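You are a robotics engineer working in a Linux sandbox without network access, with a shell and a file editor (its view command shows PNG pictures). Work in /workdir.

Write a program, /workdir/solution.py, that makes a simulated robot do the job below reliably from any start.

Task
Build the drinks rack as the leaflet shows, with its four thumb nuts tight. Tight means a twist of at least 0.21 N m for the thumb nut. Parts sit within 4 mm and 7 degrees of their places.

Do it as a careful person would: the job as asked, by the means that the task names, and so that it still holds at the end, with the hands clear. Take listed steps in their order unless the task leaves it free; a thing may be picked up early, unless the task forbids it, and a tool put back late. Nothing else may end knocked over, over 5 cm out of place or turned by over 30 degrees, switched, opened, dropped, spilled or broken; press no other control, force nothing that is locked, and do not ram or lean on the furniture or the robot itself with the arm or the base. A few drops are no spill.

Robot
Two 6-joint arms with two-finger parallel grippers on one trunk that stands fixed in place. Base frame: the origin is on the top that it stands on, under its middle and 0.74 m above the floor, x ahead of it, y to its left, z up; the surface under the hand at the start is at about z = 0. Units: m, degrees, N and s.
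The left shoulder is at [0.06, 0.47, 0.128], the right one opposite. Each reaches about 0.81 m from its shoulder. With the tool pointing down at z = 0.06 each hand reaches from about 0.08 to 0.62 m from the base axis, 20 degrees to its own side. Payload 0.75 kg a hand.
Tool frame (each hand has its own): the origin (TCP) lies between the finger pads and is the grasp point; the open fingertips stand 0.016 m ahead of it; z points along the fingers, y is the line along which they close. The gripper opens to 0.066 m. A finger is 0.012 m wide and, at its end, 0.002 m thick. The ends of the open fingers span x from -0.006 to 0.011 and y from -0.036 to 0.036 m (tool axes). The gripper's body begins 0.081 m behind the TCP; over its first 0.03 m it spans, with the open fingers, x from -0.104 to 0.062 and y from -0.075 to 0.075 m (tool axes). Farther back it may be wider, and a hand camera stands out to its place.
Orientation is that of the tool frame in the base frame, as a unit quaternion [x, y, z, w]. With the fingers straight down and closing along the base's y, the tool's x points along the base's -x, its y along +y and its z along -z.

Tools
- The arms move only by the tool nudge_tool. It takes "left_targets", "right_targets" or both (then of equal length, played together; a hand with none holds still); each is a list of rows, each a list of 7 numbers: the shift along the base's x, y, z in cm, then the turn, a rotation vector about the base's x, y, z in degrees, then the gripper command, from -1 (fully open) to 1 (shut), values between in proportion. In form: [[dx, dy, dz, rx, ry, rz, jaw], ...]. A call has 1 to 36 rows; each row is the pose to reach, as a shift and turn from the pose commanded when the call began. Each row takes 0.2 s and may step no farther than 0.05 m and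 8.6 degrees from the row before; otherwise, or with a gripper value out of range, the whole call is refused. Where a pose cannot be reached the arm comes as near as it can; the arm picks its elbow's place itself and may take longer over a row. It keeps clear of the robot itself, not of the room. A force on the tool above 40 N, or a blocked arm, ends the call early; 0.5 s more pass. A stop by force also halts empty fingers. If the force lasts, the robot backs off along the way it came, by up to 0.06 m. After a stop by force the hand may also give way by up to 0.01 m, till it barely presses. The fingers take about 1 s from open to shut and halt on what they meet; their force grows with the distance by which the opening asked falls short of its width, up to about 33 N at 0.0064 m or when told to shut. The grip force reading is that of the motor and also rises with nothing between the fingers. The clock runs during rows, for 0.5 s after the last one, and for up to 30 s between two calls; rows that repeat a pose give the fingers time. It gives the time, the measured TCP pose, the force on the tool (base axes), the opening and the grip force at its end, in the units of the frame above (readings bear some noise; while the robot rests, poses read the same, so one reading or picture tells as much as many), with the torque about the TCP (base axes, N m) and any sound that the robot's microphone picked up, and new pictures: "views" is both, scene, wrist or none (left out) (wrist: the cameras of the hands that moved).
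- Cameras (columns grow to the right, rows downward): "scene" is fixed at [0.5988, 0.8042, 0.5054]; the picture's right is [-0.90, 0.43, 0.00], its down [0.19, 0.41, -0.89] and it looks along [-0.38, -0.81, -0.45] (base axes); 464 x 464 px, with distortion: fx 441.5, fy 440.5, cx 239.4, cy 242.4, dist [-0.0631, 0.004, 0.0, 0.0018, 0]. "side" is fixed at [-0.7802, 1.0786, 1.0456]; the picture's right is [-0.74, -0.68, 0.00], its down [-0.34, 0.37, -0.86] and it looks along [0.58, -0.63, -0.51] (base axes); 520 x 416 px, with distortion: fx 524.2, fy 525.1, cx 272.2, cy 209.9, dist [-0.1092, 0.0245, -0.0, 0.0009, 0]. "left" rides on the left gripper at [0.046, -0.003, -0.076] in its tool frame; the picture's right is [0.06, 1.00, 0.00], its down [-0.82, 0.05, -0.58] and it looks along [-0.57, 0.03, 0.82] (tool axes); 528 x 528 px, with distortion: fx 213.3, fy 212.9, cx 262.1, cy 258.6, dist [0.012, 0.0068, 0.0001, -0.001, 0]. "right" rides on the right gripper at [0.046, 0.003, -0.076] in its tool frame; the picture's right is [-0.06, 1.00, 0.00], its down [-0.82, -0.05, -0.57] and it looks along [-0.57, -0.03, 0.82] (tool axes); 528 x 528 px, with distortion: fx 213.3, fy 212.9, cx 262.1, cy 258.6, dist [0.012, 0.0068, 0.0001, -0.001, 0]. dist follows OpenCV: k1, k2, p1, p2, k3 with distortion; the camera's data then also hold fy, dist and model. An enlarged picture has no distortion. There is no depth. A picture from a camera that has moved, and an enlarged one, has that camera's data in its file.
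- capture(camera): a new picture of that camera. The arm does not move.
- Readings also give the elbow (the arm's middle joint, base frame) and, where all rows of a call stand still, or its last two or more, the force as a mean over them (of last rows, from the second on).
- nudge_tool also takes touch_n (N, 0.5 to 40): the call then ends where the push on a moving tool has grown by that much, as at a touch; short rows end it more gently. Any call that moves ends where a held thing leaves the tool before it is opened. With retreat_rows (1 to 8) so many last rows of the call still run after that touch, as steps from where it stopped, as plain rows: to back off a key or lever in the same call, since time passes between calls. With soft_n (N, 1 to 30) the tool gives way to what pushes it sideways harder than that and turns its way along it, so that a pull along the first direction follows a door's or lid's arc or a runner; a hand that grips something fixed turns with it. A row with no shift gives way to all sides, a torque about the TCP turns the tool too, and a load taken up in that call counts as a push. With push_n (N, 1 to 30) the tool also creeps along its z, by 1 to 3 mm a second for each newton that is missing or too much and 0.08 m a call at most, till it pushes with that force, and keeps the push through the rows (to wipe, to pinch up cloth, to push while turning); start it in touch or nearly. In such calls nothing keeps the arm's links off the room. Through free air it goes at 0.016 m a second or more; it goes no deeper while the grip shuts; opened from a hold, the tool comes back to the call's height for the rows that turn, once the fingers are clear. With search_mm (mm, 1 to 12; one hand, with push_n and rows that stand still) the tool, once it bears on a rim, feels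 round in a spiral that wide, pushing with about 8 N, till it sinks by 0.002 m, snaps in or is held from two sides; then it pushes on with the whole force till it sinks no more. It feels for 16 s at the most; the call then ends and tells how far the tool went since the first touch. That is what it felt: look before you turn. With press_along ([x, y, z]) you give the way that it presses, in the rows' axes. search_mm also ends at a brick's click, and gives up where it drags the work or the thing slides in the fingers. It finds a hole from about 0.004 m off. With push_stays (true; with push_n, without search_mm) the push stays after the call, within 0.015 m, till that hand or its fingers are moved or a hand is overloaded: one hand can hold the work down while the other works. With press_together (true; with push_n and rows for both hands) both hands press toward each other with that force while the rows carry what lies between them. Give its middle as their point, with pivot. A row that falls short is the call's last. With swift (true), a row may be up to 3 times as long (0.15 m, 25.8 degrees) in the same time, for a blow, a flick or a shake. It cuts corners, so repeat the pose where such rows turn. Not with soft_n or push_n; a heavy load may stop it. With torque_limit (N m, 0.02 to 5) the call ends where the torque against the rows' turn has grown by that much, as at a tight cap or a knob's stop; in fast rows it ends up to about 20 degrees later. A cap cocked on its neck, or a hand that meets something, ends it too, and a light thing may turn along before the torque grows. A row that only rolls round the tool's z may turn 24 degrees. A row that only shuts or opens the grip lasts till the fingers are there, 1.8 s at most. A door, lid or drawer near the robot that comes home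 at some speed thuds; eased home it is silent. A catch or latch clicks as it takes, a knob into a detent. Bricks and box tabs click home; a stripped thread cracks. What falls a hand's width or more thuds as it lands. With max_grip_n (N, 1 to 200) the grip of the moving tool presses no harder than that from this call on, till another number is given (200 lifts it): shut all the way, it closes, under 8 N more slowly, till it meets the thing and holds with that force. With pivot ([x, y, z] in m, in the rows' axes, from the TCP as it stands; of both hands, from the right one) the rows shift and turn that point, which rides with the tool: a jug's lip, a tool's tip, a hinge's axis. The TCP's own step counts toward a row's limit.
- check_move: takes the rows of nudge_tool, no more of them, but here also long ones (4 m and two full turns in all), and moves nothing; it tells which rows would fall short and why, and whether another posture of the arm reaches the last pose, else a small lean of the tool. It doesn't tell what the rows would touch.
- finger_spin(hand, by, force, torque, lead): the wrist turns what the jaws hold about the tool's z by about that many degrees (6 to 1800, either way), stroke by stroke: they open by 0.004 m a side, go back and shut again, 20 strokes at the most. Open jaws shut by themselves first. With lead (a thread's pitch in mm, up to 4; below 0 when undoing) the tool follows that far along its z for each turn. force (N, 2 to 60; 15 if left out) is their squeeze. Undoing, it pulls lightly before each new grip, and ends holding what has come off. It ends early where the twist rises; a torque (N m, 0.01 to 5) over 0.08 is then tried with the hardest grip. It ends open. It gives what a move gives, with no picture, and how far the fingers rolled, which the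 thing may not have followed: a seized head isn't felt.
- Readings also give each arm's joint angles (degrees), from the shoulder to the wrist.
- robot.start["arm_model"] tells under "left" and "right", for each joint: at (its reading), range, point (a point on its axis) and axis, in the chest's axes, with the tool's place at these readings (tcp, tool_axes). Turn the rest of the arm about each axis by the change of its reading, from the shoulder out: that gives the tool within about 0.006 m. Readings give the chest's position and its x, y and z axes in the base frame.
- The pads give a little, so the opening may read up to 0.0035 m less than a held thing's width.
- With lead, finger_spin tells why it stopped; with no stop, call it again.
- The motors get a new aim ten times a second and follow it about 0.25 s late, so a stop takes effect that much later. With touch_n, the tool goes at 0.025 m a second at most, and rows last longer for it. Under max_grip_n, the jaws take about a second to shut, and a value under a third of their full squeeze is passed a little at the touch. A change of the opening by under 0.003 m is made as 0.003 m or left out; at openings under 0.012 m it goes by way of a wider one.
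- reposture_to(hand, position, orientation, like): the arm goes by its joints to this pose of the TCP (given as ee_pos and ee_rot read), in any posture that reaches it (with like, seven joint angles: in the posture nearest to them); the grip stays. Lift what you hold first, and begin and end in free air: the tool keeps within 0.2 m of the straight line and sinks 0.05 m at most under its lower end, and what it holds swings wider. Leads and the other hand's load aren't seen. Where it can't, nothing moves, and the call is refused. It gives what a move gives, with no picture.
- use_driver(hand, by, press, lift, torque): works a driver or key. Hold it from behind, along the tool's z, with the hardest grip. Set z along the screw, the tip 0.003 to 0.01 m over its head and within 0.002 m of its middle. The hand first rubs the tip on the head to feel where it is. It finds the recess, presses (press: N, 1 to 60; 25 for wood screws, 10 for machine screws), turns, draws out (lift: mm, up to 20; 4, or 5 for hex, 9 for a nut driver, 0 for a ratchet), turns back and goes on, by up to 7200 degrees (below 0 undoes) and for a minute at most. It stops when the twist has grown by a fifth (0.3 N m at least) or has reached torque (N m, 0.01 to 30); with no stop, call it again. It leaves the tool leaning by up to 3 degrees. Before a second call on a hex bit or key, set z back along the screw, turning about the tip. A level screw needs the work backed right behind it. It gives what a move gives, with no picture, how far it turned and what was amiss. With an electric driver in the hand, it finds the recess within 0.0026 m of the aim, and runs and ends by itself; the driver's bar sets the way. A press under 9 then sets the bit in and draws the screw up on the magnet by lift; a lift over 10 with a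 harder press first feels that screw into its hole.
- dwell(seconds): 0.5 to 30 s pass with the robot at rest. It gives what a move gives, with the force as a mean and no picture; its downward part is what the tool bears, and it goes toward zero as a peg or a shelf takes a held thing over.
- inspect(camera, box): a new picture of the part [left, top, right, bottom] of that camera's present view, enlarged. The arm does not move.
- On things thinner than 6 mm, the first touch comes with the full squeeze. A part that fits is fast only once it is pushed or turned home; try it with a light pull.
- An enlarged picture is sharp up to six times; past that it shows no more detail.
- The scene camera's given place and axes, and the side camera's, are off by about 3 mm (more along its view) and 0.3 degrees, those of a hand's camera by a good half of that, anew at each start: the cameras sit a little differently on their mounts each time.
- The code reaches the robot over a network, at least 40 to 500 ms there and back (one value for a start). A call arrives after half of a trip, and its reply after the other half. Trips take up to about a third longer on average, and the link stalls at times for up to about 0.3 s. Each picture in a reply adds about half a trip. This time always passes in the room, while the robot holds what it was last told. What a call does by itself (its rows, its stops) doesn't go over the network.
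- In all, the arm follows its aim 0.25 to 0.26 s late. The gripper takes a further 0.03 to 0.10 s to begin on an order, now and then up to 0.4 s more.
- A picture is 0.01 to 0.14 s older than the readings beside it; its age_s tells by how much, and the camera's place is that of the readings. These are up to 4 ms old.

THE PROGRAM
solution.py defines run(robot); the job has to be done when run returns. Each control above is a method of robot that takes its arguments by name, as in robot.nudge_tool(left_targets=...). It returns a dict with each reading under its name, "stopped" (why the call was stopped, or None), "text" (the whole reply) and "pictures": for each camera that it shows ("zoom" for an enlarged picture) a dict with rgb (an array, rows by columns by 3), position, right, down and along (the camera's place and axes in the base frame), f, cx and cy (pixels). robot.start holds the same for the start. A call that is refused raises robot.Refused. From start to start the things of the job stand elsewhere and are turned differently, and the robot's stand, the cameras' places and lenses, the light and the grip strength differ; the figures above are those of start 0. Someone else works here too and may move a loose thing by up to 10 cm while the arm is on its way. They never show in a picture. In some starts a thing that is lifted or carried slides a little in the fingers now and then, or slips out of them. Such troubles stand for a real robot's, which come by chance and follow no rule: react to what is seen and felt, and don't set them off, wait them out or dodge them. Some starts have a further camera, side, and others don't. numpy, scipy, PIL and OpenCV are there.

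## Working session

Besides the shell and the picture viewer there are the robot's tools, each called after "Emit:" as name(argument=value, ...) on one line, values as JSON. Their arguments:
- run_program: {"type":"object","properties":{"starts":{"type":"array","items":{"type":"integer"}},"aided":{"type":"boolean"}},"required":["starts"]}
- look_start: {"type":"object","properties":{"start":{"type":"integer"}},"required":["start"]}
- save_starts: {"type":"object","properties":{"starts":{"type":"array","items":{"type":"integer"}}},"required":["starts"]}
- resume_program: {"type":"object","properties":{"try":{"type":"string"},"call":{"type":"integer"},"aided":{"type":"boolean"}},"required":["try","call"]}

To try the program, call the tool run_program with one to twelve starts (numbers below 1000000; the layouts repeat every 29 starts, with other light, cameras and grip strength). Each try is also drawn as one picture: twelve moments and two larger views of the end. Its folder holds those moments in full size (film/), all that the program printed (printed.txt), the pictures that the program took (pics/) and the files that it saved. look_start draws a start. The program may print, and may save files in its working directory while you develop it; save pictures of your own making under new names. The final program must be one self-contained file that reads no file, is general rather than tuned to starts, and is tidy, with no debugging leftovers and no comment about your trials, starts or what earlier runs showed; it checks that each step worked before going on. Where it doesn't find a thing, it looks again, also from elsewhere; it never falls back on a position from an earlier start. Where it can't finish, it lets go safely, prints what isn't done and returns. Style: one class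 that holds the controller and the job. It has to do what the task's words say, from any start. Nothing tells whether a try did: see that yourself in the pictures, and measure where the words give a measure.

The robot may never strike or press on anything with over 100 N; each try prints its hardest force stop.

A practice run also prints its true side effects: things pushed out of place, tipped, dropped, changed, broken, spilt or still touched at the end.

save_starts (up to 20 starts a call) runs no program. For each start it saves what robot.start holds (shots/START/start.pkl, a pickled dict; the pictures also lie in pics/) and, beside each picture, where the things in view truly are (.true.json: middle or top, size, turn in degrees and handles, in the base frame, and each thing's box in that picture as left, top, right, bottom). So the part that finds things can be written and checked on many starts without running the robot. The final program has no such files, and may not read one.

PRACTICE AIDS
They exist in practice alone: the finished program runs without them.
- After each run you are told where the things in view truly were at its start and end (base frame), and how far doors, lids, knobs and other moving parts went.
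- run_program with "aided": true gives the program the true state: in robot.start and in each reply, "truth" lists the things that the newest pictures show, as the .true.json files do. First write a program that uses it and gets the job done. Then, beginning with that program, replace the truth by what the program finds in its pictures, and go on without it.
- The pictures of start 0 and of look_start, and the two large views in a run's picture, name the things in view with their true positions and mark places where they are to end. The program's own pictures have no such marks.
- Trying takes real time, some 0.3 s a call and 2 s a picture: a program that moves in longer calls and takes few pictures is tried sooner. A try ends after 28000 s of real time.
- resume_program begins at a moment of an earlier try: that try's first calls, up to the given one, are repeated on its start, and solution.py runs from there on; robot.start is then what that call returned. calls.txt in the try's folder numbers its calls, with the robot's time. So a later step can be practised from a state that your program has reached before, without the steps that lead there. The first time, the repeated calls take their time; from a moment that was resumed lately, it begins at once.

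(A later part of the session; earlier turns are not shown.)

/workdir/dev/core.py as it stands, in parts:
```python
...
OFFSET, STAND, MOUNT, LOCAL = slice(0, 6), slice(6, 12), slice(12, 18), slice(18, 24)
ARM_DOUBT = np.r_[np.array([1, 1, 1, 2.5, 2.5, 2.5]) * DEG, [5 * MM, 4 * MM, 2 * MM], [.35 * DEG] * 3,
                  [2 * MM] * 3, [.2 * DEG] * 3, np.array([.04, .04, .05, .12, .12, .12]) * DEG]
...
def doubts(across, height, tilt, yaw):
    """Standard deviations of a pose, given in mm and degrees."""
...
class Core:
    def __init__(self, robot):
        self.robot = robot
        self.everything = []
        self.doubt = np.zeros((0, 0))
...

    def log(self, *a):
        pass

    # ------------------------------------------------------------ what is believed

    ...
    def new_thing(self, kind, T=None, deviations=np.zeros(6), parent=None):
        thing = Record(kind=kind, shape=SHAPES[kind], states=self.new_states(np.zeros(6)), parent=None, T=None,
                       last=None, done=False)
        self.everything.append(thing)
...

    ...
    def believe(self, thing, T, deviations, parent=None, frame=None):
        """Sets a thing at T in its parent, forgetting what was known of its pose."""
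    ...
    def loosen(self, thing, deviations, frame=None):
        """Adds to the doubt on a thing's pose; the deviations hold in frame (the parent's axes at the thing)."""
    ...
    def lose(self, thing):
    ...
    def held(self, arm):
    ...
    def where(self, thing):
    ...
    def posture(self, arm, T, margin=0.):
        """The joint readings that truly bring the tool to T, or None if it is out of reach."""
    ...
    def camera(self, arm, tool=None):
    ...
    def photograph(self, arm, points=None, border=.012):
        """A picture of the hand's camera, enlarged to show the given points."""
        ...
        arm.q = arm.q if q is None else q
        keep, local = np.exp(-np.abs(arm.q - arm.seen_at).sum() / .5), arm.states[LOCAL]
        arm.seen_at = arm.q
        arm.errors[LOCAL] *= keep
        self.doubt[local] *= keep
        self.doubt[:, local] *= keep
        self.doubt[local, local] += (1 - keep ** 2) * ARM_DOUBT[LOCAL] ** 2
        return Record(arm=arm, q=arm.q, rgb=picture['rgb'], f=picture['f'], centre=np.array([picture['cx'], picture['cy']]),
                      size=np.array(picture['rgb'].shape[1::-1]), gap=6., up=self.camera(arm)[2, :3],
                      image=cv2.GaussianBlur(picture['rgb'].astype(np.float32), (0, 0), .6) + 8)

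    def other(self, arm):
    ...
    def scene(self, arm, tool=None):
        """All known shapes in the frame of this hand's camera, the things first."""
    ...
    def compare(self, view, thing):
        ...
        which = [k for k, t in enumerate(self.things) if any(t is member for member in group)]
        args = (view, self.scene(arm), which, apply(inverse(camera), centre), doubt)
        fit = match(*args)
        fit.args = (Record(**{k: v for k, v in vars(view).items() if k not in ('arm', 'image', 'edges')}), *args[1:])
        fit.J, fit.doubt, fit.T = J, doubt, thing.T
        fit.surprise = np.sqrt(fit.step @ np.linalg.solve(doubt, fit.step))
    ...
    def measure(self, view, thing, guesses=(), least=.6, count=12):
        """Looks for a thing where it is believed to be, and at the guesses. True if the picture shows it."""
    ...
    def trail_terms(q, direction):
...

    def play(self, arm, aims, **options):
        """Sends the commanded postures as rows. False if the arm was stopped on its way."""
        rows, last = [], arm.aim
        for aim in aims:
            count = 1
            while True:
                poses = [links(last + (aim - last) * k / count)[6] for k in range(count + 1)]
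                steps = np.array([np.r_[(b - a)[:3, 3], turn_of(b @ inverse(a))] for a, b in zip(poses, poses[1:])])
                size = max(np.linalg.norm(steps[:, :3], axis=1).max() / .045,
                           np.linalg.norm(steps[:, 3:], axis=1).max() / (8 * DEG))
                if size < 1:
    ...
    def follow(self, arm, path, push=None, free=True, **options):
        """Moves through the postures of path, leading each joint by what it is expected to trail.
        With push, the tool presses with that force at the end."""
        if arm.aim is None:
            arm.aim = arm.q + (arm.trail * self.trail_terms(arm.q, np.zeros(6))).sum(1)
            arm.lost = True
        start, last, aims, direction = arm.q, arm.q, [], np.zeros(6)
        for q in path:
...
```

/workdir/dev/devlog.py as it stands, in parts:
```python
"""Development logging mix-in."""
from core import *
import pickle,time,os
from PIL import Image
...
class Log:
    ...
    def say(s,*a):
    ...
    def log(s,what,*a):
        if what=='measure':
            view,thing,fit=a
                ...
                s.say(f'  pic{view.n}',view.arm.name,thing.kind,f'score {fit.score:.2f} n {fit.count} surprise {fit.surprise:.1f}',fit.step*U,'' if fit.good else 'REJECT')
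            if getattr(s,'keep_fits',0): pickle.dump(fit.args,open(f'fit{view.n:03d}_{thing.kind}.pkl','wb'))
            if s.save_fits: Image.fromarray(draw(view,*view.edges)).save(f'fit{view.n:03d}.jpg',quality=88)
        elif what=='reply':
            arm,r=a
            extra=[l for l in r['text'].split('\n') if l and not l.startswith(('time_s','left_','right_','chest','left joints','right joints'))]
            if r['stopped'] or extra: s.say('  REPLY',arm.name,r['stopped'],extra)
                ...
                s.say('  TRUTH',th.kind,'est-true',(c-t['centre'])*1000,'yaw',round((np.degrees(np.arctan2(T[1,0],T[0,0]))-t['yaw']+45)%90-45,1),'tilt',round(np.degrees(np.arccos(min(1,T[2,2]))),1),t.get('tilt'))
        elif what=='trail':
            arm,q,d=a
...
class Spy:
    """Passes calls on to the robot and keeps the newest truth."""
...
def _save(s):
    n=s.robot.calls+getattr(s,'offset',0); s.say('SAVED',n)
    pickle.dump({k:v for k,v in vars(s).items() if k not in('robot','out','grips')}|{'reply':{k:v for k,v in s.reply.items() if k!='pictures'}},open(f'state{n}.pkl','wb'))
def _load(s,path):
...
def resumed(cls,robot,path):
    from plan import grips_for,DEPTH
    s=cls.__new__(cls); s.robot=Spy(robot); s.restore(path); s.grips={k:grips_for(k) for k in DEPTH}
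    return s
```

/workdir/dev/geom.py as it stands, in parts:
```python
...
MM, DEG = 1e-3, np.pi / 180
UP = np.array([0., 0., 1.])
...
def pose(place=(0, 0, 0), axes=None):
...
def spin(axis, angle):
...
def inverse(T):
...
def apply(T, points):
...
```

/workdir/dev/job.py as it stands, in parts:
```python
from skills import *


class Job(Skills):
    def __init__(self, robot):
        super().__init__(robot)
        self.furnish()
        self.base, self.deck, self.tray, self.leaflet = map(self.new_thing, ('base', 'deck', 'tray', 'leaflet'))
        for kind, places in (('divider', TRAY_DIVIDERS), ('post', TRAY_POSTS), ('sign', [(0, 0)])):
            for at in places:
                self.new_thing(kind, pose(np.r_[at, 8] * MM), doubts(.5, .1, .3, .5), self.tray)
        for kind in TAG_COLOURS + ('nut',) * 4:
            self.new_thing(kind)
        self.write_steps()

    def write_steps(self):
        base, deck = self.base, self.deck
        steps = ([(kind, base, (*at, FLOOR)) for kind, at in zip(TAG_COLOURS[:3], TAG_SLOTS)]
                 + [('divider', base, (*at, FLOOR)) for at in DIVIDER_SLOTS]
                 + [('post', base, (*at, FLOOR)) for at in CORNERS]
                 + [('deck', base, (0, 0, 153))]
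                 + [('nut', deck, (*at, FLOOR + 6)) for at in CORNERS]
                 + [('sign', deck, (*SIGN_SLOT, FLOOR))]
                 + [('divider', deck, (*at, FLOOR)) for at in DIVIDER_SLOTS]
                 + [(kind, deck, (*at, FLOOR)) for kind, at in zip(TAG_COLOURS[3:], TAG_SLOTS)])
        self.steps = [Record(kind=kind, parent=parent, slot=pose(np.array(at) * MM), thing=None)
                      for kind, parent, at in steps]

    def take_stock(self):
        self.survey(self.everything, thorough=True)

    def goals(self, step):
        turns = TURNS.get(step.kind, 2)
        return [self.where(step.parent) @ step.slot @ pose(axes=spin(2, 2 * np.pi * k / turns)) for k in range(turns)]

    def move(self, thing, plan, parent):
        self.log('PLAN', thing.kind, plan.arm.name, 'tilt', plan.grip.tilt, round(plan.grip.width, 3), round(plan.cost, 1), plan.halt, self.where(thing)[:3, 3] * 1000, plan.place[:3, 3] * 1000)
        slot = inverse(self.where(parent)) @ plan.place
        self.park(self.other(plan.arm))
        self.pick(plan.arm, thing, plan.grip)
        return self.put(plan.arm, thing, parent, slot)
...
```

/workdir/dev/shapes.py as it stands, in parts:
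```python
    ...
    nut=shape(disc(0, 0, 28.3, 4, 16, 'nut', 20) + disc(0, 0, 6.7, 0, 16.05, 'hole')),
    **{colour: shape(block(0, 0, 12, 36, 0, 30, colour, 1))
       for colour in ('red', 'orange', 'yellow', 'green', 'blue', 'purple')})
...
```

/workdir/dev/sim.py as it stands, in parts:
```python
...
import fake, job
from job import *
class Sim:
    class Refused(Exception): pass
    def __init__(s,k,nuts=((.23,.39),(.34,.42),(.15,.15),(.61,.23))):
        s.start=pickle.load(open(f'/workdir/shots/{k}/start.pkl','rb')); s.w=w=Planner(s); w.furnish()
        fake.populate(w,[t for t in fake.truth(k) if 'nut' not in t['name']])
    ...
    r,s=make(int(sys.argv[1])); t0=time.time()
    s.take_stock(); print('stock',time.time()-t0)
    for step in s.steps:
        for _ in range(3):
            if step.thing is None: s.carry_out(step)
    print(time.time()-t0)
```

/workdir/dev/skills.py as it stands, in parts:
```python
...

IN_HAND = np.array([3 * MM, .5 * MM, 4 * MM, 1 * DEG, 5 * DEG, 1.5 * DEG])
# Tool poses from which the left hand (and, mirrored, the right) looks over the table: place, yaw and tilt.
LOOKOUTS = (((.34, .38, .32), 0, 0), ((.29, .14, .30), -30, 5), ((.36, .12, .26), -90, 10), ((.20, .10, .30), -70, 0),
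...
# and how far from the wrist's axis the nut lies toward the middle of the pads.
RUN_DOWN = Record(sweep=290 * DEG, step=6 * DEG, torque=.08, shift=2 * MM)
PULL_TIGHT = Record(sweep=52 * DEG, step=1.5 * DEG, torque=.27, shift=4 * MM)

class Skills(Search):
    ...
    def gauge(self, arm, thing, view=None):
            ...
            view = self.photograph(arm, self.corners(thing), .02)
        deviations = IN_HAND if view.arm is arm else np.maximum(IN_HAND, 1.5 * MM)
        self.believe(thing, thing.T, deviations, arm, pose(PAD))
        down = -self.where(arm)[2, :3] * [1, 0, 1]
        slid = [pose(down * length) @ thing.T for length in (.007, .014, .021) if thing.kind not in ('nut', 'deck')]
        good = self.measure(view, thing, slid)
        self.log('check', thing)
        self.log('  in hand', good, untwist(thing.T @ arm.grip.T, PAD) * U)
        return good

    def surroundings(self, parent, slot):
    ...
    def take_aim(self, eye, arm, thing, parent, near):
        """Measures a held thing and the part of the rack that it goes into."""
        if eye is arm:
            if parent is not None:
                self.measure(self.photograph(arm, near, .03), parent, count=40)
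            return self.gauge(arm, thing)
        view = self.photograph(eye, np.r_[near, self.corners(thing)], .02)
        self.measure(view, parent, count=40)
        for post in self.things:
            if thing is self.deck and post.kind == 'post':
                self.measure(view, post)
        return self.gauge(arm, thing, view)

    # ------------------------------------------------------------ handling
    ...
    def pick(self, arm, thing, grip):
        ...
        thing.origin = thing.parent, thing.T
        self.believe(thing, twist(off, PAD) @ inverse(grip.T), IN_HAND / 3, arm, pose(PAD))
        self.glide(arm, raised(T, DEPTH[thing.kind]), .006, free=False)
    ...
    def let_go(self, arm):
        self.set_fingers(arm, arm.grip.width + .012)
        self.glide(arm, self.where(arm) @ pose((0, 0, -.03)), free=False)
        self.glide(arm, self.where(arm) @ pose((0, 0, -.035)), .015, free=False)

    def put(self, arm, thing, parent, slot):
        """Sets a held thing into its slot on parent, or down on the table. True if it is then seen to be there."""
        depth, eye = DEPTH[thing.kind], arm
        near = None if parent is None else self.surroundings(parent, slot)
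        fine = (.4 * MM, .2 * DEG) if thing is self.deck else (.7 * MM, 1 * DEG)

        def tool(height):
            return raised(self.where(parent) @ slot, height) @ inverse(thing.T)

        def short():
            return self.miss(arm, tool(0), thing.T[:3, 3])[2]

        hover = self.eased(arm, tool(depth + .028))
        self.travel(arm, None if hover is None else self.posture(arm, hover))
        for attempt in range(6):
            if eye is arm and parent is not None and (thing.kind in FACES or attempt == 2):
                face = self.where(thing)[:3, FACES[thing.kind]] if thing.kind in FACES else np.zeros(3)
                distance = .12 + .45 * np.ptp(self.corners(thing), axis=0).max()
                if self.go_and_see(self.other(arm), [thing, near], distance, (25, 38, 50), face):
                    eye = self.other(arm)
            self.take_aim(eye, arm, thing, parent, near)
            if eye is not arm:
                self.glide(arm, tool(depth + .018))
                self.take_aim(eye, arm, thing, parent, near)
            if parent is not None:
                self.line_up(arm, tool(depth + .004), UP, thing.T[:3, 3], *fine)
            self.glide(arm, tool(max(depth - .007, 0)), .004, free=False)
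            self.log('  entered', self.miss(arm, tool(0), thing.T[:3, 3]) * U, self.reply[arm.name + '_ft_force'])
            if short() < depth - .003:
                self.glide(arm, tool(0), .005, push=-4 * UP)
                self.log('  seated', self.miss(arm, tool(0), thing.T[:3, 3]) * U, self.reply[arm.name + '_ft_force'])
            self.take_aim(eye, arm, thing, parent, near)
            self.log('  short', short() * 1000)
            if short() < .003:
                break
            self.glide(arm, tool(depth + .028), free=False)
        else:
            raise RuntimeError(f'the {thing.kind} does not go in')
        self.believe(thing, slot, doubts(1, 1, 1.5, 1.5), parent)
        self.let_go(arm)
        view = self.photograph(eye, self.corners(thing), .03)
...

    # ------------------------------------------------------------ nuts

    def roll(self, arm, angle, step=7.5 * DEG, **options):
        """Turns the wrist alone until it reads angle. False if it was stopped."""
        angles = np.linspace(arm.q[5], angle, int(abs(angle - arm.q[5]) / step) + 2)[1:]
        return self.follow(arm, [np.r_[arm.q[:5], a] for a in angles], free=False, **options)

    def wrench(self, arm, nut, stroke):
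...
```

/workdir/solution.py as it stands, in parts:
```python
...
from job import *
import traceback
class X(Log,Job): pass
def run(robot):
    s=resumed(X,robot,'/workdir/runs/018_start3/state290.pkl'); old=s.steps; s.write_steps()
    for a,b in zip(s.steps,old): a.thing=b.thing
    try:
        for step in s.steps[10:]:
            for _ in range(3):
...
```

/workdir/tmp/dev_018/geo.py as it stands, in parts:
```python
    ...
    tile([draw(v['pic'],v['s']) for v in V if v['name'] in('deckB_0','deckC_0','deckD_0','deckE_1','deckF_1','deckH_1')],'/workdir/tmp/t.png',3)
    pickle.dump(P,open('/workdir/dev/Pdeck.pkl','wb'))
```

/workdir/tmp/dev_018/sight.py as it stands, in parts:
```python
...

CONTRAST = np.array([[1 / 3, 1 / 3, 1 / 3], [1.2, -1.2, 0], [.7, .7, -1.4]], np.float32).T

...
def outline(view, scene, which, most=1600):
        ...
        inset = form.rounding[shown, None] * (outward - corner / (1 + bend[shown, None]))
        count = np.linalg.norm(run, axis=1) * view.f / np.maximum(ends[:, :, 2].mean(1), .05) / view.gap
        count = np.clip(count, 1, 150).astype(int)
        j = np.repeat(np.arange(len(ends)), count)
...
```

View /workdir/tmp/t.png

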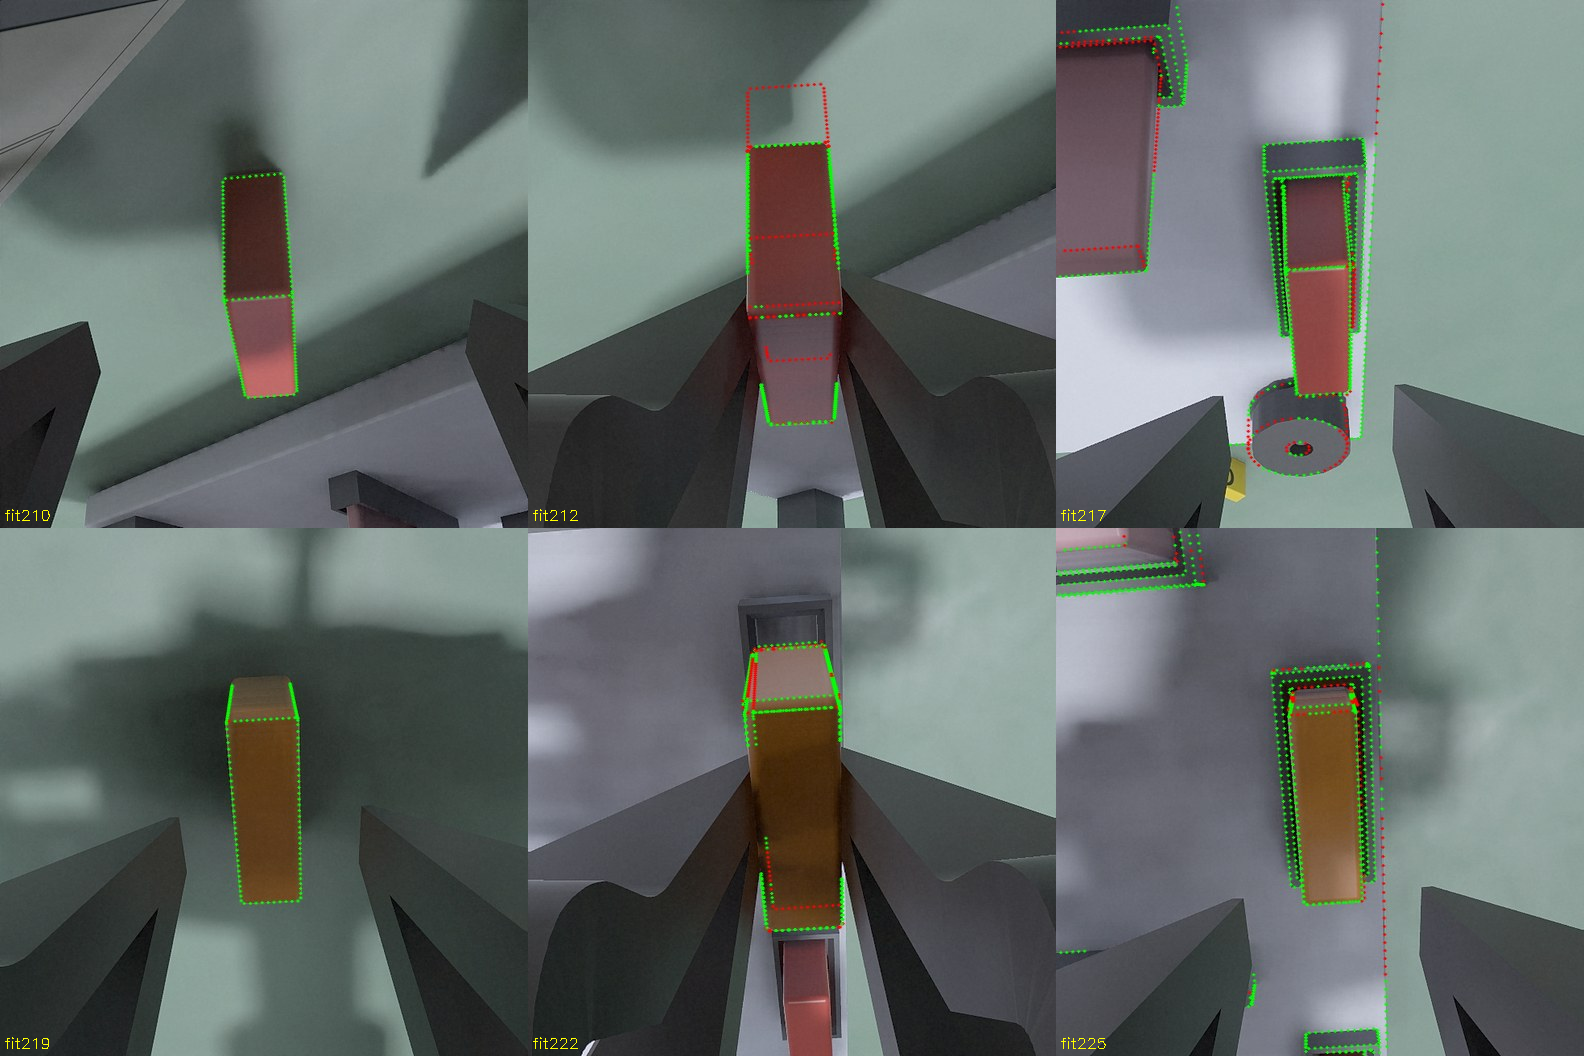

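```bash
cd /workdir; cp -r dev tmp/dev_024; python3 - <<'EOF'
import re
def sub(path, old, new, count=1):
    s=open(path).read()
    assert s.count(old)>=1, (path, old)
    open(path,'w').write(s.replace(old,new,count))

sub('dev/shapes.py', "shape(block(0, 0, 12, 36, 0, 30, colour, 1))", "shape(block(0, 0, 11.6, 35.6, 0, 30, colour, 1))")

# core
sub('dev/core.py', """    def __init__(self, robot):
        self.robot = robot
""", """    def wake_up(self, robot):
        self.robot = robot
""")
sub('dev/core.py', """        keep, local = np.exp(-np.abs(arm.q - arm.seen_at).sum() / .5), arm.states[LOCAL]
        arm.seen_at = arm.q
        arm.errors[LOCAL] *= keep
        self.doubt[local] *= keep
        self.doubt[:, local] *= keep
        self.doubt[local, local] += (1 - keep ** 2) * ARM_DOUBT[LOCAL] ** 2
        return Record(arm=arm, q=arm.q, rgb=picture['rgb'], f=picture['f'], centre=np.array([picture['cx'], picture['cy']]),
                      size=np.array(picture['rgb'].shape[1::-1]), gap=6., up=self.camera(arm)[2, :3],
                      image=cv2.GaussianBlur(picture['rgb'].astype(np.float32), (0, 0), .6) + 8)
""", """        for each in self.arms:
            self.fade(each)
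        view = Record(arm=arm, f=picture['f'], centre=np.array([picture['cx'], picture['cy']]),
                      size=np.array(picture['rgb'].shape[1::-1]), up=self.camera(arm)[2, :3],
                      image=cv2.GaussianBlur(picture['rgb'].astype(np.float32), (0, 0), .6) + 8)
        self.log('picture', view, picture)
        return view

    def fade(self, arm):
        \"\"\"Forgets the local joint offsets as far as the arm has moved since the last picture.\"\"\"
        keep, local = np.exp(-np.abs(arm.q - arm.seen_at).sum() / .5), arm.states[LOCAL]
        arm.seen_at = arm.q
        arm.errors[LOCAL] *= keep
        self.doubt[local] *= keep
        self.doubt[:, local] *= keep
        self.doubt[local, local] += (1 - keep ** 2) * ARM_DOUBT[LOCAL] ** 2
""")
sub('dev/sight.py', " / view.gap\n", " / POINT_GAP\n")
sub('dev/sight.py', "CONTRAST = np.array(", "POINT_GAP = 6\nCONTRAST = np.array(")
sub('dev/core.py', """        args = (view, self.scene(arm), which, apply(inverse(camera), centre), doubt)
        fit = match(*args)
        fit.args = (Record(**{k: v for k, v in vars(view).items() if k not in ('arm', 'image', 'edges')}), *args[1:])
""", """        fit = match(view, self.scene(arm), which, apply(inverse(camera), centre), doubt)
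""")
sub('dev/core.py', """            count = 1
            while True:
                poses""", """            count, widest = 1, 8 * DEG if (aim - last)[:5].any() else 22 * DEG
            while True:
                poses""")
sub('dev/core.py', "np.linalg.norm(steps[:, 3:], axis=1).max() / (8 * DEG))", "np.linalg.norm(steps[:, 3:], axis=1).max() / widest)")
sub('dev/core.py', """    def play(self, arm, aims, **options):
        \"\"\"Sends the commanded postures as rows. False if the arm was stopped on its way.\"\"\"
        rows, last = [], arm.aim
""", """    def resting_aim(self, arm):
        \"\"\"The command that holds the arm where it is.\"\"\"
        return arm.q + (arm.trail * self.trail_terms(arm.q, np.zeros(6))).sum(1)

    def play(self, arm, aims, **options):
        \"\"\"Sends the commanded postures as rows. False if the arm was stopped on its way.\"\"\"
        if arm.aim is None:
            arm.aim, arm.lost = self.resting_aim(arm), True
        rows, last = [], arm.aim
""")
sub('dev/core.py', """        if arm.aim is None:
            arm.aim = arm.q + (arm.trail * self.trail_terms(arm.q, np.zeros(6))).sum(1)
            arm.lost = True
""", "")

# devlog
sub('dev/devlog.py', "        if what=='measure':", "        if what=='picture': a[0].rgb=a[1]['rgb']\n        elif what=='measure':")
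sub('dev/devlog.py', "            if getattr(s,'keep_fits',0): pickle.dump(fit.args,open(f'fit{view.n:03d}_{thing.kind}.pkl','wb'))\n", "")
sub('dev/devlog.py', "not l.startswith(('time_s','left_','right_','chest','left joints','right joints'))]", "not l.startswith(('time_s','left_','right_','chest','left joints','right joints','stopped in')) and 'joints allow' not in l]")
sub('dev/sim.py', "s.w=w=Planner(s); w.furnish()", "s.w=w=Planner(); w.wake_up(s); w.furnish()")

# skills
sub('dev/skills.py', "IN_HAND = np.array([3 * MM, .5 * MM, 4 * MM, 1 * DEG, 5 * DEG, 1.5 * DEG])\n",
"""# Doubt on a part's pose between the pads, and what is added to it because the part may slide there.
GRIPPED = np.array([1 * MM, .35 * MM, 1.3 * MM, .6 * DEG, 1.7 * DEG, .9 * DEG])
SLIDING = np.array([3 * MM, .1 * MM, 4 * MM, .15 * DEG, 5 * DEG, .15 * DEG])
""")
sub('dev/skills.py', "sweep=290 * DEG, step=6 * DEG", "sweep=290 * DEG, step=11 * DEG")
sub('dev/skills.py', "sweep=52 * DEG, step=1.5 * DEG", "sweep=70 * DEG, step=2 * DEG")
sub('dev/skills.py', """        deviations = IN_HAND if view.arm is arm else np.maximum(IN_HAND, 1.5 * MM)
        self.believe(thing, thing.T, deviations, arm, pose(PAD))
""", """        self.loosen(thing, SLIDING, pose(PAD))
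""")
sub('dev/skills.py', """        if eye is arm:
            if parent is not None:
                self.measure(self.photograph(arm, near, .03), parent, count=40)
            return self.gauge(arm, thing)
        view = self.photograph(eye, np.r_[near, self.corners(thing)], .02)
        self.measure(view, parent, count=40)
        for post in self.things:
            if thing is self.deck and post.kind == 'post':
                self.measure(view, post)
        return self.gauge(arm, thing, view)
""", """        if parent is not None and thing is not self.deck:
            self.measure(self.photograph(arm, near, .03), parent, count=40)
        if eye is arm:
            self.gauge(arm, thing)
            return
        view = self.photograph(eye, np.r_[near, self.corners(thing)], .02)
        self.measure(view, parent, count=40)
        for post in self.things:
            if thing is self.deck and post.kind == 'post':
                self.measure(view, post)
        self.gauge(arm, thing, view)
        self.measure(self.photograph(arm, self.corners(thing), .02), thing)
        self.log('  in hand 2', untwist(thing.T @ arm.grip.T, PAD) * U)
""")
sub('dev/skills.py', "        good = self.measure(view, thing, slid)\n", "        self.measure(view, thing, slid)\n")
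sub('dev/skills.py', "        self.log('  in hand', good, untwist(thing.T @ arm.grip.T, PAD) * U)\n        return good\n", "        self.log('  in hand', untwist(thing.T @ arm.grip.T, PAD) * U)\n")
sub('dev/skills.py', "IN_HAND / 3, arm, pose(PAD))", "GRIPPED, arm, pose(PAD))")
s=open('dev/skills.py').read()
a=s.index("    def put(self"); b=s.index("    # ------------------------------------------------------------ nuts")
s=s[:a]+'''    def put(self, arm, thing, parent, slot):
        """Sets a held thing into its slot on parent, or down on the table, and lets go of it."""
        depth, eye, drift = DEPTH[thing.kind], arm, np.zeros(3)
        near = None if parent is None else self.surroundings(parent, slot)
        fine = (.4 * MM, .2 * DEG) if thing is self.deck else (.7 * MM, 1 * DEG)

        def tool(height):
            return pose(drift + height * UP) @ self.where(parent) @ slot @ inverse(thing.T)

        def miss():
            return self.miss(arm, tool(0), thing.T[:3, 3])

        hover = self.eased(arm, tool(depth + .028))
        self.travel(arm, None if hover is None else self.posture(arm, hover))
        for attempt in range(5):
            if eye is arm and parent is not None and (thing.kind in FACES or attempt == 2):
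                face = self.where(thing)[:3, FACES[thing.kind]] if thing.kind in FACES else np.zeros(3)
                distance = .12 + .45 * np.ptp(self.corners(thing), axis=0).max()
                if self.go_and_see(self.other(arm), [thing, near], distance, (25, 38, 50), face):
                    eye = self.other(arm)
            self.take_aim(eye, arm, thing, parent, near)
            if eye is not arm:
                self.glide(arm, tool(depth + .018))
                self.take_aim(eye, arm, thing, parent, near)
            if parent is not None:
                self.line_up(arm, tool(depth + .004), UP, thing.T[:3, 3], *fine)
            for push in (None, -5 * UP):
                self.glide(arm, tool(max(depth - .007, 0)), .004, free=False, push=push)
                self.log('  entered', miss() * U, self.reply[arm.name + '_ft_force'])
                if miss()[2] < depth - .003:
                    self.glide(arm, tool(0), .005, push=-4 * UP)
                    self.log('  seated', miss() * U, self.reply[arm.name + '_ft_force'])
                    break
            self.take_aim(eye, arm, thing, parent, near)
            self.log('  short', miss() * U)
            if miss()[2] < .003:
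                break
            drift = np.clip(drift + miss()[:3], -1.5 * MM, 1.5 * MM) * [1, 1, 0] * (attempt % 2 == 0)
            self.glide(arm, tool(depth + .028), free=False)
        else:
            raise RuntimeError(f'the {thing.kind} does not go in')
        self.believe(thing, slot, SEATED, parent)
        self.let_go(arm)
        self.confirm(thing, eye)

    def confirm(self, thing, eye=None):
        """Makes sure that a thing sits where it is believed to; looks from elsewhere before it says otherwise."""
        parent, slot, seen = thing.parent, thing.T, None
        for distance in (None, .15, .22)[eye is None:]:
            self.believe(thing, slot, SEATED, parent)
            if distance is not None:
                eye = self.nearest_arm(self.where(thing)[:3, 3])
                self.park(self.other(eye))
                if not self.go_and_see(eye, [thing], distance):
                    continue
            view = self.photograph(eye, self.corners(thing), .03)
            if parent is not None:
                self.measure(view, parent, count=40)
            if self.measure(view, thing):
                off, seen = untwist(inverse(slot) @ thing.T, (thing.shape.low + thing.shape.high) / 2), thing.T
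                self.log('check', thing)
                self.log('  placed', off * U)
                if parent is None or max(np.hypot(*off[:2]), off[2]) < 3.2 * MM and np.linalg.norm(off[3:]) < 6 * DEG:
                    return
        if seen is None:
            self.lose(thing)
        else:
            self.believe(thing, seen, SEATED, parent)
        raise RuntimeError(f'the {thing.kind} does not sit in its place')

'''+s[b:]
s=s.replace("# Tool poses from which", "SEATED = doubts(1, 1, 1.5, 1.5)\n# Tool poses from which")
s=s.replace('''    def roll(self, arm, angle, step=7.5 * DEG, **options):
        """Turns the wrist alone until it reads angle. False if it was stopped."""
        angles = np.linspace(arm.q[5], angle, int(abs(angle - arm.q[5]) / step) + 2)[1:]
        return self.follow(arm, [np.r_[arm.q[:5], a] for a in angles], free=False, **options)
''','''    def roll(self, arm, angle, step=20 * DEG, **options):
        """Turns the wrist alone until it reads angle. False if it was stopped."""
        aim = self.resting_aim(arm)
        angles = np.linspace(aim[5], angle, int(np.ceil(abs(angle - aim[5]) / step)) + 1)
        return self.play(arm, [np.r_[aim[:5], a] for a in angles], **options)
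''')
s=s.replace("sweep=70 * DEG, step=2 * DEG","sweep=66 * DEG, step=2 * DEG")
open('dev/skills.py','w').write(s)

open('dev/job.py','w').write('''from skills import *


class Job(Skills):
    def __init__(self, robot):
        self.wake_up(robot)
        self.furnish()
        self.troubles = (RuntimeError, robot.Refused)
        self.base, self.deck, self.tray, self.leaflet = map(self.new_thing, ('base', 'deck', 'tray', 'leaflet'))
        for kind, places in (('divider', TRAY_DIVIDERS), ('post', TRAY_POSTS), ('sign', [(0, 0)])):
            for at in places:
                self.new_thing(kind, pose(np.r_[at, 8] * MM), doubts(.5, .1, .3, .5), self.tray)
        for kind in TAG_COLOURS + ('nut',) * 4:
            self.new_thing(kind)
        self.write_steps()

    # ------------------------------------------------------------ the job

    def write_steps(self):
        base, deck = self.base, self.deck
        steps = ([(kind, base, (*at, FLOOR)) for kind, at in zip(TAG_COLOURS[:3], TAG_SLOTS)]
                 + [('divider', base, (*at, FLOOR)) for at in DIVIDER_SLOTS]
                 + [('post', base, (*at, FLOOR)) for at in CORNERS]
                 + [('deck', base, (0, 0, 153))]
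                 + [('nut', deck, (*at, FLOOR + 6)) for at in CORNERS]
                 + [('sign', deck, (*SIGN_SLOT, FLOOR))]
                 + [('divider', deck, (*at, FLOOR)) for at in DIVIDER_SLOTS]
                 + [(kind, deck, (*at, FLOOR)) for kind, at in zip(TAG_COLOURS[3:], TAG_SLOTS)])
        self.steps = [Record(kind=kind, parent=parent, slot=pose(np.array(at) * MM), thing=None, done=False)
                      for kind, parent, at in steps]

    def goals(self, step):
        turns = TURNS.get(step.kind, 2)
        return [self.where(step.parent) @ step.slot @ pose(axes=spin(2, 2 * np.pi * k / turns)) for k in range(turns)]

    def fetch(self, step):
        """Takes a spare part to the step's place, or to a halt on its way there."""
        spare = [thing for thing in self.everything
                 if thing.kind == step.kind and not any(thing is other.thing for other in self.steps)]
        self.survey([step.parent] + spare)
        plans = [(self.plan(thing, self.goals(step)), thing) for thing in spare]
        plans = [(plan, thing) for plan, thing in plans if plan is not None]
        if not plans:
            raise RuntimeError(f'the {step.kind} is out of reach')
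        plan, thing = min(plans, key=lambda entry: entry[0].cost)
        self.log('PLAN', thing.kind, plan.arm.name, 'tilt', plan.grip.tilt, round(plan.grip.width, 3), round(plan.cost, 1), plan.halt, self.where(thing)[:3, 3] * 1000, plan.place[:3, 3] * 1000)
        parent = None if plan.halt else step.parent
        slot = inverse(self.where(parent)) @ plan.place
        try:
            self.park(self.other(plan.arm))
            self.pick(plan.arm, thing, plan.grip)
            self.put(plan.arm, thing, parent, slot)
        except self.troubles:
            plan.grip.cost += .7
            raise
        if not plan.halt:
            step.thing, step.arm = thing, plan.arm

    def carry_out(self, step):
        if step.thing is None:
            self.fetch(step)
        if step.thing is not None:
            if step.kind == 'nut':
                self.tighten(step.arm, step.thing)
            step.done = True

    def recover(self):
        """After a mishap: puts back what a hand holds, draws the hands back and doubts where the plates are."""
        for arm in self.arms:
            thing = self.held(arm)
            try:
                if thing is not None:
                    self.put(arm, thing, *thing.origin)
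            except self.troubles as trouble:
                self.log('TROUBLE in recovery', trouble)
                if thing.parent is arm:
                    self.lose(thing)
            try:
                if self.clearance(arm, arm.q, self.obstacles(arm), arm.width) < .02 or arm.opening < .01:
                    self.let_go(arm)
            except self.troubles as trouble:
                self.log('TROUBLE in recovery', trouble)
                arm.lost = True
        for thing in (self.base, self.tray):
            if thing.T is not None:
                self.loosen(thing, doubts(2, 0, 0, 1))

    def build(self):
        """Goes through the leaflet's steps in order, trying each again until it has worked."""
        surveyed = False
        for step in self.steps:
            for _ in range(8):
                if step.done:
                    break
                try:
                    if not surveyed:
                        surveyed = True
                        self.survey(self.everything, thorough=True)
                    self.carry_out(step)
                except self.troubles as trouble:
                    self.log('TROUBLE', trouble)
                    print(f'Trying again: {trouble}.')
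                    self.recover()
            self.log('step')
            if not step.done:
                break
        for arm in self.arms:
            try:
                self.park(arm)
            except self.troubles as trouble:
                print(f'The {arm.name} hand stays where it is: {trouble}.')
        left = [f'{step.kind} on the {step.parent.kind}' for step in self.steps if not step.done]
        print('Not done: ' + ', '.join(left) + '.' if left else 'The rack is built.')
''')
sub('dev/skills.py', "        self.set_fingers(arm, arm.grip.width + .012)\n", "        self.set_fingers(arm, max(arm.opening, arm.width + .013))\n")
sub('dev/core.py', """parent=None, T=None,
                       last=None, done=False)""", "parent=None, T=None, last=None)")
sub('dev/devlog.py', "        elif what=='trail':", "        elif what=='step': s.save()\n        elif what=='trail':")
sub('dev/devlog.py', "k not in('robot','out','grips')", "k not in('robot','out','grips','troubles')")
sub('dev/devlog.py', "    from plan import grips_for,DEPTH\n", "")
sub('dev/devlog.py', "from core import *\n", "from job import *\n")
sub('dev/devlog.py', "s.restore(path);", "s.restore(path); s.troubles=(RuntimeError,robot.Refused);")
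sub('dev/sim.py', """    s.take_stock(); print('stock',time.time()-t0)
    for step in s.steps:
        for _ in range(3):
            if step.thing is None: s.carry_out(step)
""", "    s.build()\n")
EOF
cat > dev/build.py <<'EOF'
"""build.py final|debug [tail-file] : joins the modules into /workdir/solution.py"""
import sys,re,os
D='/workdir/dev/'; mode=sys.argv[1]; out=os.environ.get('OUT','/workdir/solution.py')
tops,bodies=[],[]
for m in 'geom shapes sight core plan search skills job'.split():
    s=open(D+m+'.py').read(); s=re.sub(r'^from (geom|shapes|sight|core|plan|search|skills) import \*\n','',s,flags=re.M)
    s=re.sub(r'^U = .*\n','',s,flags=re.M)
    k=re.search(r'^class \w+(\(\w+\))?:\n',s,flags=re.M)
    tops.append((s[:k.start()] if k else s).strip('\n'))
    if k: bodies.append(s[k.end():].strip('\n'))
init=re.match(r'(.*?)\n\n(?=    # ---)',bodies[-1],flags=re.S); bodies[-1]=bodies[-1][init.end():]; bodies.insert(0,init.group(1))
head=open(D+'head.txt').read()
text=head+'\n\n\n'.join(t for t in tops if t)+'\n\n\nclass RackBuilder:\n    """Keeps a picture of the table and of its own errors, and builds the rack step by step."""\n\n'+'\n\n'.join(bodies)+'\n'
if mode=='final':
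    text=text.replace("    def log(self, *a):\n        pass\n\n","")
    text=re.sub(r'^ *self\.log\(.*\n','',text,flags=re.M)
    text=re.sub(r'^.*# LOG\n','',text,flags=re.M)
    text+='\n\ndef run(robot):\n    RackBuilder(robot).build()\n'
else:
    text="import os; os.environ['OMP_NUM_THREADS']=os.environ['OPENBLAS_NUM_THREADS']='1'\n"+text+open(D+'devlog.py').read().replace('from job import *','import traceback')+'\nclass X(Log,RackBuilder): pass\ncv2.setNumThreads(1)\n'
    text+=open(sys.argv[2]).read() if len(sys.argv)>2 else '''def run(robot):
    s=X(Spy(robot))
    try: s.build()
    except Exception: s.say(traceback.format_exc()); s.save()
'''
open(out,'w').write(text)
EOF
echo '"""Builds the drinks rack."""
' > dev/head.txt; cd dev; time python3 sim.py 5; grep -E "TROUBLE|PLAN" ../tmp/sim5/out.txt | cut -c1-150
```

```text
Trying again: not found: red.
Trying again: the post does not sit in its place.
Trying again: the nut is out of reach.
Trying again: the nut is out of reach.
Trying again: the nut is out of reach.
Trying again: the nut is out of reach.
Trying again: the nut is out of reach.
Trying again: the nut is out of reach.
Trying again: the nut is out of reach.
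Trying again: the nut is out of reach.
Not done: nut on the deck, sign on the deck, divider on the deck, divider on the deck, red on the deck, orange on the deck, yellow on the deck.
183.3210198879242
 104.8 #81 TROUBLE not found: red
 104.8 #81 PLAN green right tilt 30 0.012 1.4 False [494.59  18.55   0.2 ] [297.45  70.98  17.96]
 130.4 #112 PLAN blue right tilt 0 0.012 0.0 False [203.06 -65.58   0.07] [296.91 -14.82  17.92]
 150.0 #139 PLAN purple right tilt 10 0.012 0.2 False [470.28 -48.13   0.18] [ 296.84 -100.89   17.89]
 165.4 #165 PLAN divider right tilt 10 0.005 0.5 False [ 294.84 -417.68    7.99] [361.76  28.32  17.88]
 192.8 #197 PLAN divider right tilt 0 0.005 0.1 False [ 294.75 -365.63    7.98] [361.85 -57.91  17.88]
 218.4 #222 PLAN post right tilt 50 0.02 4.7 False [ 494.7  -310.77    7.97] [415.92 130.09  17.89]
 258.6 #254 TROUBLE the post does not sit in its place
 258.6 #254 PLAN post left tilt 0 0.02 0.1 False [417.44 128.56  18.15] [415.86 130.07  17.89]
 278.2 #279 PLAN post right tilt 30 0.02 1.9 False [ 494.52 -252.49    7.96] [303.27 129.46  17.84]
 309.0 #308 PLAN post right tilt 0 0.02 0.0 False [ 494.7  -426.54    7.97] [ 415.37 -160.14   17.9 ]
 331.2 #334 PLAN post right tilt 0 0.02 0.0 False [ 494.62 -368.56    7.97] [ 303.45 -159.98   17.85]
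 349.2 #359 PLAN deck left tilt 10 0.012 0.9 False [342.44 265.54   0.02] [359.4  -14.94 152.84]
 378.8 #391 PLAN nut left tilt 0 0.028 0.0 False [229.63 390.34  -0.01] [413.04 129.76 176.87]
 429.8 #444 PLAN nut left tilt 0 0.028 0.0 False [339.51 420.32  -0.02] [301.63 130.82 175.94]
 474.4 #496 PLAN nut left tilt 0 0.028 6.0 True [149.68 150.53  -0.04] [110.  -0.   0.]
 491.4 #518 PLAN nut right tilt 0 0.028 0.0 False [109.98   0.28  -0.05] [ 412.61 -162.15  177.22]
 542.2 #570 TROUBLE the nut is out of reach
 542.2 #570 TROUBLE the nut is out of reach
 542.2 #570 TROUBLE the nut is out of reach
 542.2 #570 TROUBLE the nut is out of reach
 542.2 #570 TROUBLE the nut is out of reach
 542.2 #570 TROUBLE the nut is out of reach
 542.2 #570 TROUBLE the nut is out of reach
 542.2 #570 TROUBLE the nut is out of reach
real	3m3.957s
user	2m42.219s
sys	0m15.971s
```

```bash
cd /workdir; sed -n '/^ 218.4 .*PLAN post/,/^ 278.2/p' tmp/sim5/out.txt | cut -c1-170 | grep -v REJECT | tail -42 | head -30; grep -E "red|FOUND" tmp/sim5/out.txt | head -30 | cut -c1-170; cat dev/fake.py; cd dev; python3 -c "
import fake
for t in fake.truth(5): print(t['name'],t['centre'],t['yaw'])" | grep -v -E "post|divider"
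```

```text
 244.0 #238   pic88 right post score 0.97 n 180 surprise 2.1 [ 0.27  6.9  -0.77  0.53 -0.03 -0.07] 
 244.0 #238   pic88 right post score 0.93 n 168 surprise 1.8 [-0.34 -5.82 -0.    0.32 -0.   -0.07] 
 244.0 #238   pic88 right post score 0.93 n 168 surprise 0.4 [-0.02  1.11 -0.62  0.36 -0.01 -0.07] 
 244.0 #238   in hand [ 0.06  0.03  0.14  0.04 -0.1  -0.  ]
 244.8 #241   lined up [ 0.  0. -0. -0.  0.  0.]
 245.4 #242   entered [ 0. -0. 21. -0.  0. -0.] [0, 0, 0]
 247.0 #243   seated [  2.79  -9.76 -14.62  -2.47  -0.7    0.42] [0, 0, 0]
 247.0 #244   pic89 right base score 0.97 n 230 surprise 0.3 [-0.06 -0.12 -0.04  0.03  0.   -0.02] 
 247.0 #245   pic90 right post score 0.96 n 184 surprise 0.2 [-0.03  0.05 -0.12 -0.1  -0.09 -0.02] 
 247.0 #245   pic90 right post score 0.96 n 184 surprise 2.1 [ 0.29  6.98 -1.02 -0.11 -0.09 -0.02] 
 247.0 #245   pic90 right post score 0.91 n 174 surprise 1.8 [-0.34 -5.73 -0.49 -0.31 -0.07 -0.01] 
 247.0 #245   pic90 right post score 0.92 n 173 surprise 0.5 [-0.03  1.16 -1.33 -0.28 -0.07 -0.01] 
 247.0 #245   in hand [ 0.12  0.02 -0.03  0.12 -0.2   0.04]
 247.0 #245   short [  2.8   -9.67 -14.43  -2.35  -0.72   0.32]
 249.6 #249   pic91 right post score 0.68 n 160 surprise 3.7 [-3.12 -0.6  -7.27 -3.6   0.35  0.03] 
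 249.6 #249   placed [-1.79  6.78  0.09 -3.64 -0.14  0.29]
 258.6 #254 TROUBLE the post does not sit in its place
 258.6 #254 PLAN post left tilt 0 0.02 0.1 False [417.44 128.56  18.15] [415.86 130.07  17.89]
 262.0 #256   pic94 left post score 0.70 n 415 surprise 4.0 [ 0.76  1.58  1.26 -4.07 -0.5   0.56] 
 264.0 #260   lined up [ 0. -0.  0. -0.  0. -0.]
 265.4 #262   gripped 0.019420085843969228 0.0 [ 0.  0.  0.  0.  0. -0.]
 267.0 #265   pic95 left post score 0.92 n 280 surprise 3.9 [ 0.13 -9.19 13.64  0.05  0.31 -0.43] 
 267.0 #265   pic95 left post score 0.92 n 278 surprise 2.4 [ 0.11 -5.19  8.08  0.08  0.31 -0.43] 
 267.0 #265   pic95 left post score 0.93 n 277 surprise 1.0 [ 0.11 -1.22  2.66  0.14  0.36 -0.49] 
 267.0 #265   pic95 left post score 0.92 n 273 surprise 1.2 [ 0.12  2.73 -2.67  0.2   0.4  -0.53] 
 267.0 #265   in hand [-0.36  0.1  16.09 -0.    0.06 -0.51]
 272.6 #267   pic96 left base score 0.97 n 303 surprise 3.9 [ 4.69  0.19  1.03  0.02  0.64 -0.57] 
 272.6 #268   pic97 left post score 0.94 n 371 surprise 0.4 [ 0.02 -0.12  0.09  0.11  0.13 -0.16] 
 272.6 #268   pic97 left post score 0.94 n 370 surprise 1.7 [ 0.01  3.89 -5.56  0.12  0.12 -0.15] 
 272.6 #268   pic97 left post score 0.95 n 368 surprise 3.5 [ -0.     7.92 -11.26   0.13   0.13  -0.16] 
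   9.6 #10 FOUND green [492.87  16.76   0.2 ] 1.0
   9.6 #11 FOUND purple [468.94 -49.65   0.15] 1.0
   9.6 #12 FOUND yellow [182.47 -12.13   0.11] 1.0
   9.6 #13 FOUND nut [149.81 149.35  -0.1 ] 1.0
  11.4 #16 FOUND blue [202.9  -65.91   0.06] 1.0
  11.4 #17 FOUND nut [609.48 229.25  -0.02] 1.0
  14.2 #20 FOUND nut [230.43 389.17  -0.02] 1.0
  14.2 #21 FOUND nut [340.56 419.09  -0.04] 1.0
  34.8 #36 FOUND orange [ 131.49 -119.28    0.16] 1.0
 104.8 #81 TROUBLE not found: red
 118.6 #100   entered [-0.  0.  1.  0. -0. -0.] [0, 0, 0]
 146.6 #132   entered [ 0. -0.  1.  0. -0.  0.] [0, 0, 0]
 162.0 #158   entered [ 0.  0.  1.  0. -0. -0.] [0, 0, 0]
 189.2 #189   entered [-0. -0.  5.  0. -0.  0.] [0, 0, 0]
 215.0 #215   entered [-0. -0.  5. -0.  0. -0.] [0, 0, 0]
 245.4 #242   entered [ 0. -0. 21. -0.  0. -0.] [0, 0, 0]
 274.0 #272   entered [-0.  0. 21.  0.  0.  0.] [0, 0, 0]
 297.2 #298   entered [-0. -0. 21. -0.  0.  0.] [0, 0, 0]
 327.0 #327   entered [-0. -0. 21. -0.  0.  0.] [0, 0, 0]
 345.0 #352   entered [ 0. -0. 21. -0.  0. -0.] [0, 0, 0]
 375.2 #384   entered [ 0. -0.  9.  0. -0. -0.] [0, 0, 0]
 402.4 #412   entered [-0.  0. -0.  0.  0.  0.] [0, 0, 0]
 447.0 #464   entered [ 0. -0. -0.  0.  0.  0.] [0, 0, 0]
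 488.0 #512   entered [ 0.  0. -0.  0.  0.  0.] [0, 0, 0]
 514.8 #538   entered [-0. -0. -0.  0. -0. -0.] [0, 0, 0]
"""Offline stand-in: a layout from the saved truth, with an ideal robot."""
import pickle,json,glob
from plan import *
class R: pass
def truth(start):
    T={}
    for f in glob.glob(f'/workdir/shots/{start}/pics/*.true.json'):
        d=json.load(open(f)); d=d if isinstance(d,list) else d.get('things',d.get('truth'))
        for t in d: T[(t['name'],tuple(np.round(t['centre'],2)))]=t
    return list(T.values())
def populate(s,tr,sd=4):
    sg=[t for t in tr if 'sign' in t['name']][0]['centre']
    s.base=s.new_thing('base',pose([sg[0]-.045,sg[1]+.325,0]),doubts(sd,.1,.03,1))
    s.tray=s.new_thing('tray',pose([sg[0],sg[1],0]),doubts(sd,.1,.03,1))
    s.leaflet=s.new_thing('leaflet',s.base.T@pose((.185,0,0),spin(1,30*DEG)),doubts(5,.5,.5,1))
    for k,P in(('divider',TRAY_DIVIDERS),('post',TRAY_POSTS),('sign',[(0,0)])):
        for p in P: s.new_thing(k,pose(np.r_[p,8]*MM),doubts(.5,.1,.3,.5),s.tray)
    for t in tr:
        c=np.array(t['centre'])*[1,1,0]
        if 'tag' in t['name']: s.new_thing(t['name'].split()[0],pose(c,spin(2,(t['yaw']+90)*DEG)),doubts(sd,.1,.1,3))
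        if 'deck' in t['name']: s.deck=s.new_thing('deck',pose(c,spin(2,(t['yaw']+90)*DEG)),doubts(sd,.1,.1,2))
        if 'nut' in t['name']: s.new_thing('nut',pose(c),doubts(sd,.1,.1,1))
upper deck [0.343, 0.265, 0.015] -3.0
red bay tag [0.13, -0.367, 0.015] 141.0
orange bay tag [0.129, -0.119, 0.015] -174.0
yellow bay tag [0.182, -0.012, 0.015] -79.0
green bay tag [0.495, 0.018, 0.015] 72.0
blue bay tag [0.203, -0.066, 0.015] -97.0
purple bay tag [0.471, -0.049, 0.015] -130.0
drinks sign [0.405, -0.34, 0.038] -90.0
```

```bash
cd /workdir/dev; cat > /tmp/p.py <<'EOF'
import fake,numpy as np,pickle
for k in range(29):
    st=pickle.load(open(f'/workdir/shots/{k}/start.pkl','rb')); sh=np.add(st['chest position'],st['arm_model']['right']['point'][1])
    T=[t for t in fake.truth(k) if 'tag' in t['name']]
    print(k,sh[:2].round(3),len(T),[(t['name'][:3],t['centre'][:2],round(np.hypot(*(t['centre'][:2]-sh[:2])),3)) for t in T if np.hypot(*(t['centre'][:2]-sh[:2]))<.2])
EOF
PYTHONPATH=. python3 /tmp/p.py; cd ..; python3 dev/tile.py 2 700 shots/5/pics/000_scene.png shots/5/pics/000_right.png
```

```text
Traceback (most recent call last):
  File "/tmp/p.py", line 1, in <module>
    import fake,numpy as np,pickle
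  File "/workdir/dev/fake.py", line 3, in <module>
    from plan import *
  File "/workdir/dev/plan.py", line 1, in <module>
    from core import *
  File "/workdir/dev/core.py", line 1, in <module>
    from sight import *
  File "/workdir/dev/sight.py", line 1, in <module>
    from shapes import *
  File "/workdir/dev/shapes.py", line 1, in <module>
    from geom import *
  File "/workdir/dev/geom.py", line 1, in <module>
    import cv2
ModuleNotFoundError: No module named 'cv2'
```

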